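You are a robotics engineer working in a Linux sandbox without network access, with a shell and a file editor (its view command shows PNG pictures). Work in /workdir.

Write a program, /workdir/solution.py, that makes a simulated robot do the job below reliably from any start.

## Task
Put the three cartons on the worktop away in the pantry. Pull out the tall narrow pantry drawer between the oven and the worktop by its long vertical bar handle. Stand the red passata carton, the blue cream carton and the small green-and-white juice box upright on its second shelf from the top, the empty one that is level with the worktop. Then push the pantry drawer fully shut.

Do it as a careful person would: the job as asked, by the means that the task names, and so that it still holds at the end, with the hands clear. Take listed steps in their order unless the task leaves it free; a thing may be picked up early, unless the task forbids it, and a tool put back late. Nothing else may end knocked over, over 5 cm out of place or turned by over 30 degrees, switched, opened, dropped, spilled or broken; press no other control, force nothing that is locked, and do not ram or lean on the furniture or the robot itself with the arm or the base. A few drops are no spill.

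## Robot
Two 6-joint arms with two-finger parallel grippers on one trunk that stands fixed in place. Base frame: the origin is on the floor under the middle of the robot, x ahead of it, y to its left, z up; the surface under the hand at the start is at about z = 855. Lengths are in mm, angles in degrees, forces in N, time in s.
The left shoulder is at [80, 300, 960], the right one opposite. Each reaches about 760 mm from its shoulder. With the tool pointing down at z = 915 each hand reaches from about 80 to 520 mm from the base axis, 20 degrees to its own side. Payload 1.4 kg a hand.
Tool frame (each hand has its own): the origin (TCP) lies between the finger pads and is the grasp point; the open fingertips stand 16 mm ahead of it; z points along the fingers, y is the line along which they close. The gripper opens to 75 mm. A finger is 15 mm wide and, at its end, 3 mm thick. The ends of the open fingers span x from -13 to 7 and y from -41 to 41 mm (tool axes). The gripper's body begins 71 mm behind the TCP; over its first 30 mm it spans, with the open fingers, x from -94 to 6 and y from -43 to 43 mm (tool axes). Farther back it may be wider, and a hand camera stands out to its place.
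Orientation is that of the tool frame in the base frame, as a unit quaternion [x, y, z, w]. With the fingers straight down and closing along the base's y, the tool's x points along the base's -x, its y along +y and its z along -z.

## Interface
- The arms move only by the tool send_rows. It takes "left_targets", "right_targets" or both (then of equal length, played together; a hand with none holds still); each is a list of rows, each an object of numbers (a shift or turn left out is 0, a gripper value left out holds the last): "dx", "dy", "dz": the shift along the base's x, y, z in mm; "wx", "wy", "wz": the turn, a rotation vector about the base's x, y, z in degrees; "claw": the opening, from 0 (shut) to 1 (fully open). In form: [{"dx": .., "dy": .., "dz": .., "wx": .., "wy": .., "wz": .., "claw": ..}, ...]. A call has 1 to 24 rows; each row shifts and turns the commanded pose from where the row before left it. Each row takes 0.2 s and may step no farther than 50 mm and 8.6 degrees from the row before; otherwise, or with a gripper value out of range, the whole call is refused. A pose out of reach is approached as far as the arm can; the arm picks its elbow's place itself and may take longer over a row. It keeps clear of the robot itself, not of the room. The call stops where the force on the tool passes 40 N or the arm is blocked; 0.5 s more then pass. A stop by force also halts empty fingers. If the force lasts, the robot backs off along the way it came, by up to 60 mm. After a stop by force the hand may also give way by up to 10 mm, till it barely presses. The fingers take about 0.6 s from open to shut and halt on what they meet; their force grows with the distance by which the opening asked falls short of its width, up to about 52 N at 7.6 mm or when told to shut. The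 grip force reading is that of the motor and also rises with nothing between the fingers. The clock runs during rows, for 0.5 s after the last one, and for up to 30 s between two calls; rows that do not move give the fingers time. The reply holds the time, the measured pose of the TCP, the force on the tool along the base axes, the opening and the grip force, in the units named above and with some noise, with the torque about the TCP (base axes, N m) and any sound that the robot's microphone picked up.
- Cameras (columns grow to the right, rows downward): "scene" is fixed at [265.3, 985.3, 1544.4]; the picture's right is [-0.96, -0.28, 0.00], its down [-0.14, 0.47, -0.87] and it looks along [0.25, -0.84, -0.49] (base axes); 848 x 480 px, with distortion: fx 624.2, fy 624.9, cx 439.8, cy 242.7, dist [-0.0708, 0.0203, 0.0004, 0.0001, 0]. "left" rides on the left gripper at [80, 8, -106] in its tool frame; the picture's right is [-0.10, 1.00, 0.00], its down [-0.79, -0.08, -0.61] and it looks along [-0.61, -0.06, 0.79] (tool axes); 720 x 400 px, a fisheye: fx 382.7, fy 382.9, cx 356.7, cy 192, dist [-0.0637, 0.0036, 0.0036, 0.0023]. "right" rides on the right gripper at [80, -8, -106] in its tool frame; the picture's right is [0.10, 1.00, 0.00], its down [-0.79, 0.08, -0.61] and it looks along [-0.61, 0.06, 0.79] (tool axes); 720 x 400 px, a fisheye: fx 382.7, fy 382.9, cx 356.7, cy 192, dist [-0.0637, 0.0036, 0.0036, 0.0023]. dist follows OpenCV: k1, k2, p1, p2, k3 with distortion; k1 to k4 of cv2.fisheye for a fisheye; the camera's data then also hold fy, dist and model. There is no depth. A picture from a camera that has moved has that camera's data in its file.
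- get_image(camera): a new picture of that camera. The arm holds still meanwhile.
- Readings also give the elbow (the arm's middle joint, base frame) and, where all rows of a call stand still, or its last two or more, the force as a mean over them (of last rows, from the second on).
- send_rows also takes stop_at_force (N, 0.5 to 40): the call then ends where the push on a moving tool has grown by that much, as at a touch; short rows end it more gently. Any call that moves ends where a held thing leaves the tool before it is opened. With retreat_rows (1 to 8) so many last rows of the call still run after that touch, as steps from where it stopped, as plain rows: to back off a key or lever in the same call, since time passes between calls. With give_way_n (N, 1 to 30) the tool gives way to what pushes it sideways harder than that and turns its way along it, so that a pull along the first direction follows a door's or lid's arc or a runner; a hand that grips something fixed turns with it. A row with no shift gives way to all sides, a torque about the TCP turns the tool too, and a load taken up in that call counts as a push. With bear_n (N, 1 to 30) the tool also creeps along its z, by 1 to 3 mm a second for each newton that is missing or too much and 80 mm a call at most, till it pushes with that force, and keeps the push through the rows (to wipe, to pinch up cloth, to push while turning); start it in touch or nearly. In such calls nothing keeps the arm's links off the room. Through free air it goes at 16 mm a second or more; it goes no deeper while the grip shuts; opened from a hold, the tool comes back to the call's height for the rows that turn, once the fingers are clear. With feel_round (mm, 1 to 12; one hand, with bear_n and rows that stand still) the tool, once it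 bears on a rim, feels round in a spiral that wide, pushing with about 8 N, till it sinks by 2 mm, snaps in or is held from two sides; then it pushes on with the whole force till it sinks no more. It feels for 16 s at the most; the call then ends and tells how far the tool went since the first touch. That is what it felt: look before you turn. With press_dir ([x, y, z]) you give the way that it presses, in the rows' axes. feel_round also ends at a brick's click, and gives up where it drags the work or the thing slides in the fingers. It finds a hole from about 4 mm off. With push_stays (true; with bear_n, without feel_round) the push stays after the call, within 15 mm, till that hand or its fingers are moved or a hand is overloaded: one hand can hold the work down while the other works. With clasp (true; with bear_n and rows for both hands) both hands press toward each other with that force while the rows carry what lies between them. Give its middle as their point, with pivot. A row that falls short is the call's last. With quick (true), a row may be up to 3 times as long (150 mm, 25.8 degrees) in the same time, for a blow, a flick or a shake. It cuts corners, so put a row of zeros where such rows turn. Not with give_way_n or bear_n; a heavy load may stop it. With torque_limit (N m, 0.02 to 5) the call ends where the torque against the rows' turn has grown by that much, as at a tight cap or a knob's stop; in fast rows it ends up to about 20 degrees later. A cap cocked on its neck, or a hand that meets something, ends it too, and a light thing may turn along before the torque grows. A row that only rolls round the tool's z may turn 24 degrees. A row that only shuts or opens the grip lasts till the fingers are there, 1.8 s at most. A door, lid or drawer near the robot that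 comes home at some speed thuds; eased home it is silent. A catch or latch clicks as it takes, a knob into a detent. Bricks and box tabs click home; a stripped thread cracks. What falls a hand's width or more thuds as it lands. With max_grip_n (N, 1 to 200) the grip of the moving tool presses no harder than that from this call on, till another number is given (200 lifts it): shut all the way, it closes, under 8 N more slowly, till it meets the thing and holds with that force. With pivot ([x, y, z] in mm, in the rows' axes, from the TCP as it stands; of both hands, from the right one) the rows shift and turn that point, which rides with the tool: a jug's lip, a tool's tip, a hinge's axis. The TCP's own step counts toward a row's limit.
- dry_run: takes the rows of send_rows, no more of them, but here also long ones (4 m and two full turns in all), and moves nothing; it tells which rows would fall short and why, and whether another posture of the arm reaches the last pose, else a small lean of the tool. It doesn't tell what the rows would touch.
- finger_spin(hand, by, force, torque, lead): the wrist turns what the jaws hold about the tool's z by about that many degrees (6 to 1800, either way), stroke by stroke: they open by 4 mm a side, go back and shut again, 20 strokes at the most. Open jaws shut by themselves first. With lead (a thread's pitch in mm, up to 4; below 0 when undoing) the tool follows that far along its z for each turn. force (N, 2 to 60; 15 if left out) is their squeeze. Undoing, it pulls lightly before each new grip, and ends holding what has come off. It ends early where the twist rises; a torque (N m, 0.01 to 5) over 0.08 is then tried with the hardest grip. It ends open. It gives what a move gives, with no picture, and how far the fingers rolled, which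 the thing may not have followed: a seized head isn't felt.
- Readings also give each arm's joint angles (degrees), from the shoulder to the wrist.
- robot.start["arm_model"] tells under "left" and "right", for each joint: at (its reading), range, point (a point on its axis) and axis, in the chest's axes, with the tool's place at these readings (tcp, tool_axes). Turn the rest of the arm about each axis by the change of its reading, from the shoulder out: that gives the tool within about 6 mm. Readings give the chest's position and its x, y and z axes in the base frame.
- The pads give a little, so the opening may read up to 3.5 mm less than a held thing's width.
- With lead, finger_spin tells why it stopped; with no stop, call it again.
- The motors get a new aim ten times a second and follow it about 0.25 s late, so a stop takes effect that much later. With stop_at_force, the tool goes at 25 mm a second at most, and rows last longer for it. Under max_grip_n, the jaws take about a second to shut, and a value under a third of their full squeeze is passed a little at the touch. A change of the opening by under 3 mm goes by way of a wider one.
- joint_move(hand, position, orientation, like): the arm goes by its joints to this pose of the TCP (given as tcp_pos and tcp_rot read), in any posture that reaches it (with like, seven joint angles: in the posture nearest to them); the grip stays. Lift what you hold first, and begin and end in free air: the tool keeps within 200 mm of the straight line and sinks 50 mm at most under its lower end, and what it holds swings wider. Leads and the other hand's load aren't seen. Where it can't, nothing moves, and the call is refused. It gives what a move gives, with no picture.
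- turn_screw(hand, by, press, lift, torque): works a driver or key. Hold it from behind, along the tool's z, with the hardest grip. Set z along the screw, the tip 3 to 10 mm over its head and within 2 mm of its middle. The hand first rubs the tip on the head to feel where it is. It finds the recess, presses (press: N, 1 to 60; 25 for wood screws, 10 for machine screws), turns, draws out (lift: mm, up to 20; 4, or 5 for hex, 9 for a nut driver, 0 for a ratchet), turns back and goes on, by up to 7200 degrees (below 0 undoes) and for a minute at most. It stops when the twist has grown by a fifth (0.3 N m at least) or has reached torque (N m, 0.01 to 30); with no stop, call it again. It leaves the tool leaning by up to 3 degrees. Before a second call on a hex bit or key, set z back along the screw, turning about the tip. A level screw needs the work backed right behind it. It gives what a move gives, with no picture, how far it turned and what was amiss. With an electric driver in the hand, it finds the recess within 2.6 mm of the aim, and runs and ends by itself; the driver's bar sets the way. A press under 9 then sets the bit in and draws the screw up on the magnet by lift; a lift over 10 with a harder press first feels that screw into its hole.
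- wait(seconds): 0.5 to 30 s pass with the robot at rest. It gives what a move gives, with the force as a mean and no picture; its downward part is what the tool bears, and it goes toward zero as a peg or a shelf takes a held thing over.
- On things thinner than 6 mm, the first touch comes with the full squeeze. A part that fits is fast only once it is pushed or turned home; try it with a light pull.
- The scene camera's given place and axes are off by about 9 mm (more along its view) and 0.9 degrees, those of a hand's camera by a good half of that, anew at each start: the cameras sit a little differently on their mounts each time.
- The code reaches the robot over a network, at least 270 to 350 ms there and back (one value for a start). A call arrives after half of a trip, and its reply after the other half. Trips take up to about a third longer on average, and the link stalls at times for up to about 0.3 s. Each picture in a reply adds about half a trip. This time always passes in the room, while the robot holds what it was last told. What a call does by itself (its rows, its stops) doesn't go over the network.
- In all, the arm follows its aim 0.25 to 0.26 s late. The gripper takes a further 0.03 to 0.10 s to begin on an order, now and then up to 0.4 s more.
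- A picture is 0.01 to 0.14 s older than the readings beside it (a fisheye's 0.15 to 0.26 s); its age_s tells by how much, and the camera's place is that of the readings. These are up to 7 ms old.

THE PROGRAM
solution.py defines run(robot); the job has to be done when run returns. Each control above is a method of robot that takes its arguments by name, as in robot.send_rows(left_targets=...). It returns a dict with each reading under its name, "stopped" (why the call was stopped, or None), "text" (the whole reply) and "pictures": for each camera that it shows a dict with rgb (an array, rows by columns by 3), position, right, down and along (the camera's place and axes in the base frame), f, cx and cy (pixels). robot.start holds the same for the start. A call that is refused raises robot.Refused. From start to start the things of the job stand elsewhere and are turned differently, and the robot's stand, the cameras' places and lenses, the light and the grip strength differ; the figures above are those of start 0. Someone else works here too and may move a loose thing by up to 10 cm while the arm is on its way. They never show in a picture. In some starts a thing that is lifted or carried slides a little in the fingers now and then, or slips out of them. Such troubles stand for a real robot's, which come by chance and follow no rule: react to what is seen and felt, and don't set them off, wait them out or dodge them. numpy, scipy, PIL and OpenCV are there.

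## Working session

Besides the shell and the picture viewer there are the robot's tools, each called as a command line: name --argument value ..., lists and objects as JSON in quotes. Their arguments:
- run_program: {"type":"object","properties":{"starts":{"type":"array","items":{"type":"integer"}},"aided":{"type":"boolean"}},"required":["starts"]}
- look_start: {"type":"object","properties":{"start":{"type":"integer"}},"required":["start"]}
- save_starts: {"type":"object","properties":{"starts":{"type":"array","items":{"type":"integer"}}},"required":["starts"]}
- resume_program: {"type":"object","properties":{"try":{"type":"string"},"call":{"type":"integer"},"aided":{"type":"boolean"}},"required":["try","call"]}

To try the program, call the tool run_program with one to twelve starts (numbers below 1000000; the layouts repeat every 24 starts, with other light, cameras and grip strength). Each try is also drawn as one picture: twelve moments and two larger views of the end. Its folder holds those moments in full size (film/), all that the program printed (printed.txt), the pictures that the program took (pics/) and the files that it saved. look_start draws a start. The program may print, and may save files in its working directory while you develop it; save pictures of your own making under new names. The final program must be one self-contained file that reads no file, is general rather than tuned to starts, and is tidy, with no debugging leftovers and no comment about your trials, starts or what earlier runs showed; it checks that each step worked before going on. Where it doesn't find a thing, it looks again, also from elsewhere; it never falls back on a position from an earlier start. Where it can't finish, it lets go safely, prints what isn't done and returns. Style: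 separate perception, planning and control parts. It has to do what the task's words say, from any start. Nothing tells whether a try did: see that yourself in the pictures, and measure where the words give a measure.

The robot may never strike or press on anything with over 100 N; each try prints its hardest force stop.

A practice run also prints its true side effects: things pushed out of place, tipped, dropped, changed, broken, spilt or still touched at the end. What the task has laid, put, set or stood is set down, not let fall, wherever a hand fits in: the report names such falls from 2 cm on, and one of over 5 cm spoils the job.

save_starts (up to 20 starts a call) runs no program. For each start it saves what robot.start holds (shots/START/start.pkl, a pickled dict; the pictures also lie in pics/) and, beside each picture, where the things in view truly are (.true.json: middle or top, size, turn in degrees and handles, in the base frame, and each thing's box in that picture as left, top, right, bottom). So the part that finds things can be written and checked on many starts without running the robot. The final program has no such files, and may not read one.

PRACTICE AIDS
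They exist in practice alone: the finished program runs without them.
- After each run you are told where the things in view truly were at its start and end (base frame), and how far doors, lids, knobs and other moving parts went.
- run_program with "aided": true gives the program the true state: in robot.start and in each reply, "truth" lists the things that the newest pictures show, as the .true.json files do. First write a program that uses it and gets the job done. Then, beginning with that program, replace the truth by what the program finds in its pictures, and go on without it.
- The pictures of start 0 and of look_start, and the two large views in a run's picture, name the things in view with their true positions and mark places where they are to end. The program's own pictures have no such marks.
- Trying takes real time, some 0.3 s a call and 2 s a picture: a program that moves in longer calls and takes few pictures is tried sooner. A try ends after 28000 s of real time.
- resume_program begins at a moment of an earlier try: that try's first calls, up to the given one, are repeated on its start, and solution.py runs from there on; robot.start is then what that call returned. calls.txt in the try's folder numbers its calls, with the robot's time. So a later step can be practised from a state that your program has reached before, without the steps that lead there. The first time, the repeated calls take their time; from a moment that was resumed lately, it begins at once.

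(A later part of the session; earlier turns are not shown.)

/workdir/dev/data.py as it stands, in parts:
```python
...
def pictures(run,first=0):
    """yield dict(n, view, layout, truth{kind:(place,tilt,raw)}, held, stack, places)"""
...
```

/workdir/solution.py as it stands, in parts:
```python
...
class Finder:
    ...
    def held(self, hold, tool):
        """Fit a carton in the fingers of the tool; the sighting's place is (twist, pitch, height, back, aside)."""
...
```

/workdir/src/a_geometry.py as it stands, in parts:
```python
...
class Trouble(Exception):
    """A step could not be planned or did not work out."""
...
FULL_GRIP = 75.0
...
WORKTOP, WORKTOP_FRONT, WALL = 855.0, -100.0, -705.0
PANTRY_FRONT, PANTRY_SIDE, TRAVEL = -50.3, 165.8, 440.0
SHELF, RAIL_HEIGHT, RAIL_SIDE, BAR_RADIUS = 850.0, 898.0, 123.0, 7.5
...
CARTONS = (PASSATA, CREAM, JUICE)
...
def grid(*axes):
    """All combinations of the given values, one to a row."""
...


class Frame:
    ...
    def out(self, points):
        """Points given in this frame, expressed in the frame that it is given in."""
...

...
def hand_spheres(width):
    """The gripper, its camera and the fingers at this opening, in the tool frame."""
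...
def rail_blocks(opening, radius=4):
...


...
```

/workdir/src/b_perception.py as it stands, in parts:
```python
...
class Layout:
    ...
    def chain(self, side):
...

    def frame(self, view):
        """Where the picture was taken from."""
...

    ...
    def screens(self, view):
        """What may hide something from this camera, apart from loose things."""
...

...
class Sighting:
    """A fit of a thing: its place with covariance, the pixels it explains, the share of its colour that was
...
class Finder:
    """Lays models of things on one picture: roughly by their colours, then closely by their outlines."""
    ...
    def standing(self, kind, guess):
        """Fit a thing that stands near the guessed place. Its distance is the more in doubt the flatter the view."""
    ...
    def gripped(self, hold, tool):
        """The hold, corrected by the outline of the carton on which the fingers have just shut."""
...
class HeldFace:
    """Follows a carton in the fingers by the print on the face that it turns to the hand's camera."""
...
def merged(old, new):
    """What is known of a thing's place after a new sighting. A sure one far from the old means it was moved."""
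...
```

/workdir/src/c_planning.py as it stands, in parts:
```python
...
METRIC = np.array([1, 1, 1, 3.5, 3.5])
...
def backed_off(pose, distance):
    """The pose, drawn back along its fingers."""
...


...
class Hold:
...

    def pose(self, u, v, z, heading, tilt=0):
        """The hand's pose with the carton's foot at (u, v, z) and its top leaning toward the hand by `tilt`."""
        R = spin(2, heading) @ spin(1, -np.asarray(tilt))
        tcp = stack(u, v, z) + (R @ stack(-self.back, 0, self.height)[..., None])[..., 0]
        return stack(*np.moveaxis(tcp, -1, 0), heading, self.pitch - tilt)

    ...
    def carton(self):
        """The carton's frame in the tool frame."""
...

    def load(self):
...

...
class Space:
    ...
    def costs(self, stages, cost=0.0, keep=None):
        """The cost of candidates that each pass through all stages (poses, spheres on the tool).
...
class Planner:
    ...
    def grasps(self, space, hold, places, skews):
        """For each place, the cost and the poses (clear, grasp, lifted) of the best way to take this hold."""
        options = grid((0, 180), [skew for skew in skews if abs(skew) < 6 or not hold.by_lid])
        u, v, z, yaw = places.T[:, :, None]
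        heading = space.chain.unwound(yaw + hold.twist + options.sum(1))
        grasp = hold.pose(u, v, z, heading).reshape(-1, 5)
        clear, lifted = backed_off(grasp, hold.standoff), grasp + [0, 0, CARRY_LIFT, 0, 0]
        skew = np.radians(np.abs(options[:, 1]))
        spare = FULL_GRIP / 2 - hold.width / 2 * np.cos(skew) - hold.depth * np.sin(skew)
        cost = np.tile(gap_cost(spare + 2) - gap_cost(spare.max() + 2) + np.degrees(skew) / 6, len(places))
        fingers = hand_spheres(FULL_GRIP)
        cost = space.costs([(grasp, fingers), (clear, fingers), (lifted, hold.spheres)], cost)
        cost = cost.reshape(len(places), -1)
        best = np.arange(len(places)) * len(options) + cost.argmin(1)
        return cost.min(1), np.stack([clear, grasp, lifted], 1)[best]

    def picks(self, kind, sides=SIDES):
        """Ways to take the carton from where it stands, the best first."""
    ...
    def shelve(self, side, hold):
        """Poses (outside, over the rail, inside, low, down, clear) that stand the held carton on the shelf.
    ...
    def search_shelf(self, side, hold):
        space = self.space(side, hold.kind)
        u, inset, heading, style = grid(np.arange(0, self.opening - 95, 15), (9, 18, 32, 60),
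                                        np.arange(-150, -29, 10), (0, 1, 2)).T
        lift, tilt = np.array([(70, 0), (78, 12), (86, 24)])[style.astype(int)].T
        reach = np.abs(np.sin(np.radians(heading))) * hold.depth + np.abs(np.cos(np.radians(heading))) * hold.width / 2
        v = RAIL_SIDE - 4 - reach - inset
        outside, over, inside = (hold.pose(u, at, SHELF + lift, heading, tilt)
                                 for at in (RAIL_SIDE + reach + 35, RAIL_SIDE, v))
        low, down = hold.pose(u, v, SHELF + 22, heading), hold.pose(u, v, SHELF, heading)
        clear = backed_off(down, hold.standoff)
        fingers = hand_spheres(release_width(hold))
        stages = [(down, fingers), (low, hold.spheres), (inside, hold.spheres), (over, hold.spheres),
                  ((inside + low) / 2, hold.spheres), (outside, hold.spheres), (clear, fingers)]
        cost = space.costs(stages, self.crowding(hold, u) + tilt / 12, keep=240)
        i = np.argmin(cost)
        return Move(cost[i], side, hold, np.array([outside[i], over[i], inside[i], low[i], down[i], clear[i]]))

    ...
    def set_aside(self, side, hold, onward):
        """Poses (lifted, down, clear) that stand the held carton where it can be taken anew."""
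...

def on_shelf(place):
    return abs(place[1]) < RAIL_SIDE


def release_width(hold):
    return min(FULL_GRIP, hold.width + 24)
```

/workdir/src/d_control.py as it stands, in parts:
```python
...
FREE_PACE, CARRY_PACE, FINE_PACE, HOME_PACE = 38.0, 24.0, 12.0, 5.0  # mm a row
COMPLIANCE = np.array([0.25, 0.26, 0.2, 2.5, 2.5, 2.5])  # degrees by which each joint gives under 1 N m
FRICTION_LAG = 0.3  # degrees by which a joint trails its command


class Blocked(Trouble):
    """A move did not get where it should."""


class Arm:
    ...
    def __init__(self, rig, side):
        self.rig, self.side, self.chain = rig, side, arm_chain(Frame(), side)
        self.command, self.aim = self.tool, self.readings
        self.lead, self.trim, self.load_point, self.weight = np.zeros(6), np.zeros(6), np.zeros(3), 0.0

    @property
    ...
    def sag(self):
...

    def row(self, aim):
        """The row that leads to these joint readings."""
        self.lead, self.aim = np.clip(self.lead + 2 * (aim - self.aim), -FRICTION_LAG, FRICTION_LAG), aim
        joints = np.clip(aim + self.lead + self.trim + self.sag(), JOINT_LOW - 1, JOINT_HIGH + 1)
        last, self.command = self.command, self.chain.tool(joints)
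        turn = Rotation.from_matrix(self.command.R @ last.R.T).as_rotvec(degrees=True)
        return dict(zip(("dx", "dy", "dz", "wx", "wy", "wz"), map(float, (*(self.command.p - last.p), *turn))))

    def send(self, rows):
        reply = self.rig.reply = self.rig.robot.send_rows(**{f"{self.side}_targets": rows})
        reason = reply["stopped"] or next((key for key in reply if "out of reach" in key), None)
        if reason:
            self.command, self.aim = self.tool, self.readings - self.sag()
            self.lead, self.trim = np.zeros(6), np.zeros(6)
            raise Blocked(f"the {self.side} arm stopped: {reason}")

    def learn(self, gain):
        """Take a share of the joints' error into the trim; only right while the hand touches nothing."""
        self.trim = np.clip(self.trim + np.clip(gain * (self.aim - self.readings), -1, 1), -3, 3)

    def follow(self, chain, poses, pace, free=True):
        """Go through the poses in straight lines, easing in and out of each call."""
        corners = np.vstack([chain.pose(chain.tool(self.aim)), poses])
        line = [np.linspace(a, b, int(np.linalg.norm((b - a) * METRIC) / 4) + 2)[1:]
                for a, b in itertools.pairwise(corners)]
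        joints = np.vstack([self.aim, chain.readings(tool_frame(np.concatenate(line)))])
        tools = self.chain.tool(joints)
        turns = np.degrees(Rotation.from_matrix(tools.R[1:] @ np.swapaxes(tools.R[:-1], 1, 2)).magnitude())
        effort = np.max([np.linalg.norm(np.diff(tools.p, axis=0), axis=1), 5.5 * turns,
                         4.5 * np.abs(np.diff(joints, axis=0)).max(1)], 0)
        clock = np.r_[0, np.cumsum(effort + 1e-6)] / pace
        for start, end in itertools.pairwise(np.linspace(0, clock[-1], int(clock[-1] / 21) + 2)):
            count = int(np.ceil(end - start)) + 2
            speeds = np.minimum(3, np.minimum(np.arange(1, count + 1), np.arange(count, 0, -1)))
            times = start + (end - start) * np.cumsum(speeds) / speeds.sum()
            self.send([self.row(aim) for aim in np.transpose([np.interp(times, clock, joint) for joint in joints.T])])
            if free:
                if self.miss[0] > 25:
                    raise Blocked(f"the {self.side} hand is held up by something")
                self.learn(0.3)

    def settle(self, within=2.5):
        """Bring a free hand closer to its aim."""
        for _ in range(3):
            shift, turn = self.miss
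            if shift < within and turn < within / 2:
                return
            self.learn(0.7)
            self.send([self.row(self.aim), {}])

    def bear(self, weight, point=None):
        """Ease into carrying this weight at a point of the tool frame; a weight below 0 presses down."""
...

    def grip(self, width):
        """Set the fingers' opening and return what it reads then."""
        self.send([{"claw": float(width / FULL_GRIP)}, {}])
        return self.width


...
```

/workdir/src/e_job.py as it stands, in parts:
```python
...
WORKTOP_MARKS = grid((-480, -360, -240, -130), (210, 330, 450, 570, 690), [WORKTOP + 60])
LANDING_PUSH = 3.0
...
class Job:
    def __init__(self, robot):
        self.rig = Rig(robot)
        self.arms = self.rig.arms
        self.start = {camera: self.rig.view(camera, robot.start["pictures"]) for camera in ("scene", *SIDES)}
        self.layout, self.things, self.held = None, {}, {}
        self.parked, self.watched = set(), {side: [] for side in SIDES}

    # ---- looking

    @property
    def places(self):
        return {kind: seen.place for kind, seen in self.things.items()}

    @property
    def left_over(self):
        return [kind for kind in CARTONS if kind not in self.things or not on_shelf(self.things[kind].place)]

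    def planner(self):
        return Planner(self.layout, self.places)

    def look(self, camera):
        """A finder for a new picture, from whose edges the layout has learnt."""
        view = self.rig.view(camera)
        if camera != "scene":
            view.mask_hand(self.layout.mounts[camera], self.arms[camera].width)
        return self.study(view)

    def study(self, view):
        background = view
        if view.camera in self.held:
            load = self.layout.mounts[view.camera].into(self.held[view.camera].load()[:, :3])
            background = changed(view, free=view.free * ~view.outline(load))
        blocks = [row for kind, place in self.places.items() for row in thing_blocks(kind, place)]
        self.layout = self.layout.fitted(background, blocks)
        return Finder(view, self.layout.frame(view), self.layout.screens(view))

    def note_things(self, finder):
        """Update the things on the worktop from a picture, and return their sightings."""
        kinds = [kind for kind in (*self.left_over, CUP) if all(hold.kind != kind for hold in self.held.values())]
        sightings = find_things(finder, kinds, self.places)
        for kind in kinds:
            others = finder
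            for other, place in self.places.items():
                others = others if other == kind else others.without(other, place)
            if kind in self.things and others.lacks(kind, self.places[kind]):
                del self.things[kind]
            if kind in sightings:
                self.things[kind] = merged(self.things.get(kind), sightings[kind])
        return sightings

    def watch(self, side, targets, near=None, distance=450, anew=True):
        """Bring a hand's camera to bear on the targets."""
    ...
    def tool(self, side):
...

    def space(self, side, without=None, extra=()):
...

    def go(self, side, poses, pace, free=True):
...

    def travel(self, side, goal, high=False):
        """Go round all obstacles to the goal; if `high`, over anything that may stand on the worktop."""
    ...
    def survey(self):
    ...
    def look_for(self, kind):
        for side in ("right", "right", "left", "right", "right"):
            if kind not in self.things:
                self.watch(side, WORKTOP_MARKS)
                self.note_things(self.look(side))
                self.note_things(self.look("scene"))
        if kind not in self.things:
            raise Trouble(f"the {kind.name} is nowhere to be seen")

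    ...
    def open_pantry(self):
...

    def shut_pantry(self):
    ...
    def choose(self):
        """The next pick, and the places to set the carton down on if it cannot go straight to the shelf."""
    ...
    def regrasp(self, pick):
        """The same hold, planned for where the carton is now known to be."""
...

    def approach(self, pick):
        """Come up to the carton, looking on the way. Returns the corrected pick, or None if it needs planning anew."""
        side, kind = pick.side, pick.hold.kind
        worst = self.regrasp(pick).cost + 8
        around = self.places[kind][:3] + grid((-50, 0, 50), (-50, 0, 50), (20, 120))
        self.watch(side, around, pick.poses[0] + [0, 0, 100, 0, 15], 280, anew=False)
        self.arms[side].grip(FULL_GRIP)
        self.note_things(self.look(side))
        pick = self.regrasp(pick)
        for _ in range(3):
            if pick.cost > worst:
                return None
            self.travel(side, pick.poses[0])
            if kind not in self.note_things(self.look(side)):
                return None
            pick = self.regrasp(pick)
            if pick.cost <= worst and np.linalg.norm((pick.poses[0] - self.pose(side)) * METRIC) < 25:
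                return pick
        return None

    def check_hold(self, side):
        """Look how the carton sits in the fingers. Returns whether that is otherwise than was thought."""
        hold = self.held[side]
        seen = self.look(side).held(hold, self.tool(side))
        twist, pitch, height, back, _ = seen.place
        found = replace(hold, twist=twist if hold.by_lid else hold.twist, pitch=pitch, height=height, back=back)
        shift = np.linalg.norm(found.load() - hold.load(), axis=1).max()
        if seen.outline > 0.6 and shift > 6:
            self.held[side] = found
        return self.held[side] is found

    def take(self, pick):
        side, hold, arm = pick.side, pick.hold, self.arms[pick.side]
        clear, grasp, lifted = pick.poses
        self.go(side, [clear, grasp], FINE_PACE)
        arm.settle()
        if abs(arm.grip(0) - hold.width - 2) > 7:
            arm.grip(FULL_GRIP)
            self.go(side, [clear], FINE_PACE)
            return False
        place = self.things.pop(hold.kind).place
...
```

```bash
cd /workdir && python3 - <<'EOF'
p='src/c_planning.py'; s=open(p).read()
s=s.replace('''    def pose(self, u, v, z, heading, tilt=0):''','''    @property
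    def opening(self):
        """How far the fingers open to take the hold."""
        return self.width + 22 if self.by_lid else FULL_GRIP

    @property
    def release(self):
        return min(self.opening, self.width + 24)

    @property
    def rise(self):
        """The fingers come down on the carton's top beside the lid, and lift off it again."""
        return np.array([0, 0, 14.0 * self.by_lid, 0, 0])

    def clear(self, pose):
        """Where the hand comes from to take the hold at this pose, or goes to leave it."""
        return backed_off(pose, self.standoff) + self.rise

    def pose(self, u, v, z, heading, tilt=0):''')
s=s.replace("clear, lifted = backed_off(grasp, hold.standoff), grasp","clear, lifted = hold.clear(grasp), grasp")
s=s.replace("spare = FULL_GRIP / 2 -","spare = hold.opening / 2 -")
s=s.replace("""        fingers = hand_spheres(FULL_GRIP)
        cost = space.costs([(grasp""","""        fingers = hand_spheres(hold.opening)
        cost = space.costs([(grasp""")
s=s.replace("""        clear = backed_off(down, hold.standoff)
        fingers = hand_spheres(release_width(hold))""","""        clear, fingers = hold.clear(down), hand_spheres(hold.release)""")
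s=s.replace('''

def release_width(hold):
    return min(FULL_GRIP, hold.width + 24)
''','')
open(p,'w').write(s)

p='src/d_control.py'; s=open(p).read()
s=s.replace('''FRICTION_LAG = 0.3  # degrees by which a joint trails its command
''','''FRICTION_LAG = np.array([0.2, 0.42, 0.46, 0.33, 0.33, 0.25])  # degrees by which each joint trails its command
''')
s=s.replace('''class Blocked(Trouble):
    """A move did not get where it should."""
''','''class Blocked(Trouble):
    """A move did not get where it should, or the fingers lost their hold on the way."""
''')
s=s.replace('''        self.command, self.aim = self.tool, self.readings
        self.lead, self.trim, self.load_point, self.weight = np.zeros(6), np.zeros(6), np.zeros(3), 0.0
''','''        self.load_point, self.weight, self.shut_width = np.zeros(3), 0.0, None
        self.rest()

    def rest(self):
        """Take the place where the arm has come to rest as its aim."""
        self.aim, self.lead, self.trim = self.readings, np.zeros(6), np.zeros(6)
        self.command = self.chain.tool(self.aim + self.sag())
''')
s=s.replace('''        self.lead, self.aim = np.clip(self.lead + 2 * (aim - self.aim), -FRICTION_LAG, FRICTION_LAG), aim
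''','''        lag = FRICTION_LAG + [0, 0.42 * max(np.sin(np.radians(aim[1])), -0.6), 0, 0, 0, 0]
        self.lead, self.aim = np.clip(self.lead + 4 * (aim - self.aim), -lag, lag), aim
''')
old=s[s.index('    def send(self, rows):'):s.index('    def learn(self')]
s=s.replace(old,'''    def send(self, rows):
        robot = self.rig.robot
        try:
            reply = self.rig.reply = robot.send_rows(**{f"{self.side}_targets": rows})
        except robot.Refused as refusal:
            reply = {"stopped": str(refusal)}
        reason = reply["stopped"] or next((key for key in reply if "out of reach" in key), None)
        if self.shut_width is not None and abs(self.width - self.shut_width) > 6:
            reason, self.shut_width = "what it held has slipped", self.width
            self.weight *= not self.empty
        if reason:
            self.rig.reply = robot.wait(seconds=0.5)
            self.rest()
            raise Blocked(f"the {self.side} arm stopped: {reason}")

''')
s=s.replace('''    @property
    def miss(self):''','''    @property
    def empty(self):
        return self.width < EMPTY_GRIP

    @property
    def miss(self):''')
s=s.replace('''COMPLIANCE =''','''EMPTY_GRIP = 8.0
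COMPLIANCE =''')
old=s[s.index("            self.send([self.row(aim) for aim in np.transpose"):s.index('    def settle(self')]
s=s.replace(old,'''            aims = np.transpose([np.interp(times, clock, joint) for joint in joints.T])
            self.send([self.row(aim) for aim in aims])
            if free and self.miss[0] > 25:
                self.send([self.row(aim) for aim in aims[::-1]])
                raise Blocked(f"the {self.side} hand is held up by something")
            self.learn(0.3 * free)

''')
s=s.replace('''        self.send([{"claw": float(width / FULL_GRIP)}, {}])
        return self.width''','''        self.shut_width = None
        self.send([{"claw": float(width / FULL_GRIP)}, {}])
        self.shut_width = None if width else self.width
        return self.width''')
open(p,'w').write(s)

p='src/e_job.py'; s=open(p).read()
s=s.replace('''        self.layout, self.things, self.held = None, {}, {}
''','''        self.layout, self.things, self.doubted = None, {}, set()
        self.held, self.faces, self.missed = {}, {}, []
''')
s=s.replace("return Finder(view, self.layout.frame(view), self.layout.screens(view))","return Finder(view, self.layout.frame(view), self.layout.screens(view) + rail_blocks(self.layout.opening, 10))")
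s=s.replace('''                self.things[kind] = merged(self.things.get(kind), sightings[kind])
        return sightings''','''                self.things[kind] = merged(None if kind in self.doubted else self.things.get(kind), sightings[kind])
                self.doubted.discard(kind)
        return sightings''')
s=s.replace('''            if kind not in self.things:
                self.watch(side, WORKTOP_MARKS)
                self.note_things(self.look(side))
                self.note_things(self.look("scene"))
        if kind not in self.things:
''','''            if kind not in self.things or kind in self.doubted:
                self.watch(side, WORKTOP_MARKS)
                self.note_things(self.look(side))
                self.note_things(self.look("scene"))
        if kind not in self.things or kind in self.doubted:
''')
s=s.replace('''        return [kind for kind in CARTONS if kind not in self.things or not on_shelf(self.things[kind].place)]''','''        shelved = [kind for kind, place in self.places.items() if on_shelf(place) and kind not in self.doubted]
        return [kind for kind in CARTONS if kind not in shelved]''')
old=s[s.index("    def approach(self, pick):"):]
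new='''    def approach(self, pick):
        """Come up to the carton, looking on the way. Returns the corrected pick, or None if it needs planning anew."""
        side, kind = pick.side, pick.hold.kind
        worst = self.regrasp(pick).cost + 8
        around = self.places[kind][:3] + grid((-50, 0, 50), (-50, 0, 50), (20, 120))
        self.watch(side, around, pick.poses[0] + [0, 0, 100, 0, 15], 280, anew=False)
        self.arms[side].grip(pick.hold.opening)
        self.note_things(self.look(side))
        pick = self.regrasp(pick)
        for _ in range(3):
            if pick.cost > worst:
                return None
            self.travel(side, pick.poses[0])
            if kind not in self.note_things(self.look(side)):
                self.doubted.add(kind)
                return None
            pick = self.regrasp(pick)
            if pick.cost <= worst and np.linalg.norm((pick.poses[0] - self.pose(side)) * METRIC) < 25:
                return pick
        return None

    def take(self, pick):
        """Shut the fingers on the carton and lift it. Returns whether they caught it as planned."""
        side, hold, arm = pick.side, pick.hold, self.arms[pick.side]
        clear, grasp, lifted = pick.poses
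        self.go(side, [clear, grasp + hold.rise], FINE_PACE)
        arm.settle()
        if hold.by_lid:
            self.go(side, [grasp], HOME_PACE, free=False)
        if abs(arm.grip(0) - hold.width - 2) > 7:
            arm.grip(hold.opening)
            self.go(side, [grasp + hold.rise, clear], FINE_PACE)
            return False
        place = self.things.pop(hold.kind).place
        self.held[side] = hold = replace(hold, twist=grasp[3] - place[3]) if hold.by_lid else hold
        finder = self.look(side)
        self.held[side] = hold = finder.gripped(hold, self.tool(side))
        self.faces[side] = HeldFace(finder, self.layout.mounts[side], hold)
        arm.bear(hold.kind.weight, hold.carton().out(np.array([[0, 0, hold.kind.height / 2]]))[0])
        self.go(side, [lifted], FINE_PACE)
        arm.settle(5)
        self.check_hold(side)
        return True

    def check_hold(self, side):
        """Look how the carton sits in the fingers. Returns whether it has slid by enough to need a new plan."""
        hold = self.held[side]
        found, match = self.faces[side].follow(self.look(side), hold)
        if match > 0.45 and np.linalg.norm(found.load() - hold.load(), axis=1).max() > 4:
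            self.held[side] = found
        return self.held[side] is found

    def stand(self, side, level):
        """Lower the held carton until the surface at this level takes its weight, and let go."""
        arm = self.arms[side]
        self.check_hold(side)
        hold, pose = self.held[side], self.pose(side)
        self.go(side, [hold.pose(*hold.place(pose)[:2], level, pose[3])], HOME_PACE, free=False)
        arm.bear(-LANDING_PUSH)
        for _ in range(4):
            pose = self.pose(side)
            sunk = pose[2] - self.tool(side).p[2]
            if abs(sunk) < 3:
                break
            self.go(side, [pose - [0, 0, sunk, 0, 0]], HOME_PACE, free=False)
        arm.bear(0)
        self.release(side, level)

    def release(self, side, level):
        """Open the fingers, draw back and see whether the carton stands at this level."""
        hold, pose = self.held.pop(side), self.pose(side)
        place = hold.place(pose)
        place[2] = level
        self.things[hold.kind] = Sighting(place, np.diag([25.0, 25, 1, 16]))
        self.doubted.add(hold.kind)
        self.arms[side].grip(hold.release)
        self.go(side, [pose + hold.rise, hold.clear(pose)], FINE_PACE)
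        seen = self.look(side).standing(hold.kind, place)
        if seen.outline > 0.6:
            self.things[hold.kind] = merged(self.things[hold.kind], seen)
            self.doubted.discard(hold.kind)

    def deliver(self, side, onward=None):
        """Bring the held carton to the shelf, or to one of the onward places on the worktop."""
        for _ in range(4 if onward is None else 0):
            move = self.planner().shelve(side, self.held[side])
            if not np.isfinite(move.cost):
                break
            self.travel(side, move.poses[0])
            if not self.check_hold(side):
                self.go(side, move.poses[:1], FINE_PACE)
                self.arms[side].settle()
                self.go(side, move.poses[1:4], FINE_PACE * 0.8)
                return self.stand(side, SHELF)
        hold = self.held[side]
        move = self.planner().set_aside(side, hold, onward or self.planner().onward(hold.kind))
        if not np.isfinite(move.cost):
            raise Trouble(f"no free place to set the {hold.kind.name} down")
        self.travel(side, move.poses[0])
        self.arms[side].settle()
        return self.stand(side, WORKTOP)

    def resume(self, side):
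        """Go on with a carton whose way was cut short: it may have slid, hang by its lid or be gone."""
        hold, pose, arm = self.held[side], self.pose(side), self.arms[side]
        level = level_under(hold.place(pose))
        if arm.empty:
            return self.release(side, level or WORKTOP)
        if arm.width < hold.width - 4:
            self.held[side] = replace(hold, pitch=pose[4], height=hold.kind.height + 12, back=5, by_lid=True)
        self.check_hold(side)
        return self.stand(side, level) if level else self.deliver(side)

    def fetch(self):
        """Take one carton a stage further."""
        for kind in self.left_over:
            self.look_for(kind)
        if self.left_over:
            pick, onward = self.choose()
            pick = self.approach(pick)
            if pick and self.take(pick):
                self.deliver(pick.side, onward)

    def put_cartons_away(self):
        troubles = 0
        for _ in range(20):
            try:
                if self.held:
                    self.resume(next(iter(self.held)))
                elif self.left_over:
                    self.fetch()
                else:
                    return
            except Blocked as trouble:
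                print(trouble)
        raise Trouble("too many attempts")


def run(robot):
    job = Job(robot)
    job.survey()
    job.open_pantry()
    job.put_cartons_away()
    job.shut_pantry()
'''
s=s.replace(old,new); open(p,'w').write(s)
p='src/c_planning.py'; s=open(p).read()
s=s.replace('''def on_shelf(place):
    return abs(place[1]) < RAIL_SIDE
''','''def on_shelf(place):
    return abs(place[1]) < RAIL_SIDE


def level_under(place):
    """The height of the surface on which a carton could stand at this place, if there is one."""
    if abs(place[1]) < RAIL_SIDE - 20:
        return SHELF
    return WORKTOP if place[0] < WORKTOP_FRONT - 20 and place[1] > PANTRY_SIDE else None
''')
open(p,'w').write(s)
EOF
cat > dev/t_choose.py <<'EOF'
# t_choose.py run:n : what would choose() do from the logged state
from data import *
for a in sys.argv[1:]:
    run,n=a.split(':'); run=run if 'start' in run else run.replace('_','_start'); d=next(pictures(run,int(n))); J=Job.__new__(Job); J.layout=d['layout']; J.doubted=set(); J.missed=[]
    J.things={k:Sighting(p,np.eye(4)) for k,p in d['places'].items()}; t=time.time(); print({k.name:p for k,p in d['places'].items()})
    for k in J.left_over: print(k.name,[(round(m.cost),m.side[0],m.hold.twist,m.hold.pitch,m.hold.height) for m in J.planner().picks(k)[:6]])
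    m,o=J.choose(); print(a,m.cost,m.side,m.hold,m.poses,time.time()-t)
EOF
python3 dev/t_choose.py 008_0:137 008_23:91
```

```text
{'passata carton': array([-144.9,  203.6,  855. ,  129.7]), 'cup': array([-535.8,  543. ,  855. ,   -1.2]), 'juice box': array([  16.4,   59.2,  850. , -108.7]), 'cream carton': array([ 104.9,   51.5,  850. , -199.8])}
passata carton []Traceback (most recent call last):
  File "/workdir/dev/t_choose.py", line 7, in <module>
    m,o=J.choose(); print(a,m.cost,m.side,m.hold,m.poses,time.time()-t)
        ~~~~~~~~^^
  File "/workdir/dev/_sol3398.py", line 1829, in choose
    raise Trouble("no carton can be brought to the shelf")
_sol3398.Trouble: no carton can be brought to the shelf
```

```bash
cd /workdir && wc -l src/*.py dev/*.py
```

```text
   294 src/a_geometry.py
   731 src/b_perception.py
   449 src/c_planning.py
   140 src/d_control.py
   368 src/e_job.py
   111 dev/ba.py
    23 dev/ba2.py
    40 dev/ba3.py
    77 dev/ba4.py
    23 dev/camfit.py
    39 dev/camreg.py
     5 dev/camreg2.py
    40 dev/ctl0.py
    24 dev/cv1.py
    25 dev/cv2b.py
    31 dev/data.py
    33 dev/errfit.py
     7 dev/eshow.py
    19 dev/events.py
    21 dev/ex1.py
    33 dev/ex2.py
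    37 dev/ex3.py
    15 dev/fing0.py
    62 dev/fing1.py
    63 dev/fit0.py
    21 dev/fric.py
    12 dev/handview.py
    85 dev/hook.py
    34 dev/kin.py
    49 dev/lib.py
    33 dev/model0.py
     7 dev/mshow.py
    18 dev/ortho.py
    14 dev/ov.py
    30 dev/replay.py
    33 dev/sag.py
     8 dev/show.py
     6 dev/t_cart.py
     7 dev/t_choose.py
    13 dev/t_col.py
    19 dev/t_drift.py
    23 dev/t_hand.py
    25 dev/t_held.py
    10 dev/t_kin.py
     6 dev/t_kitchen.py
    15 dev/t_over.py
    23 dev/t_plan.py
    24 dev/t_see.py
    23 dev/t_sph.py
    30 dev/tri.py
    36 dev/util.py
  1773 dev/v1_dev.py
  5087 total
```

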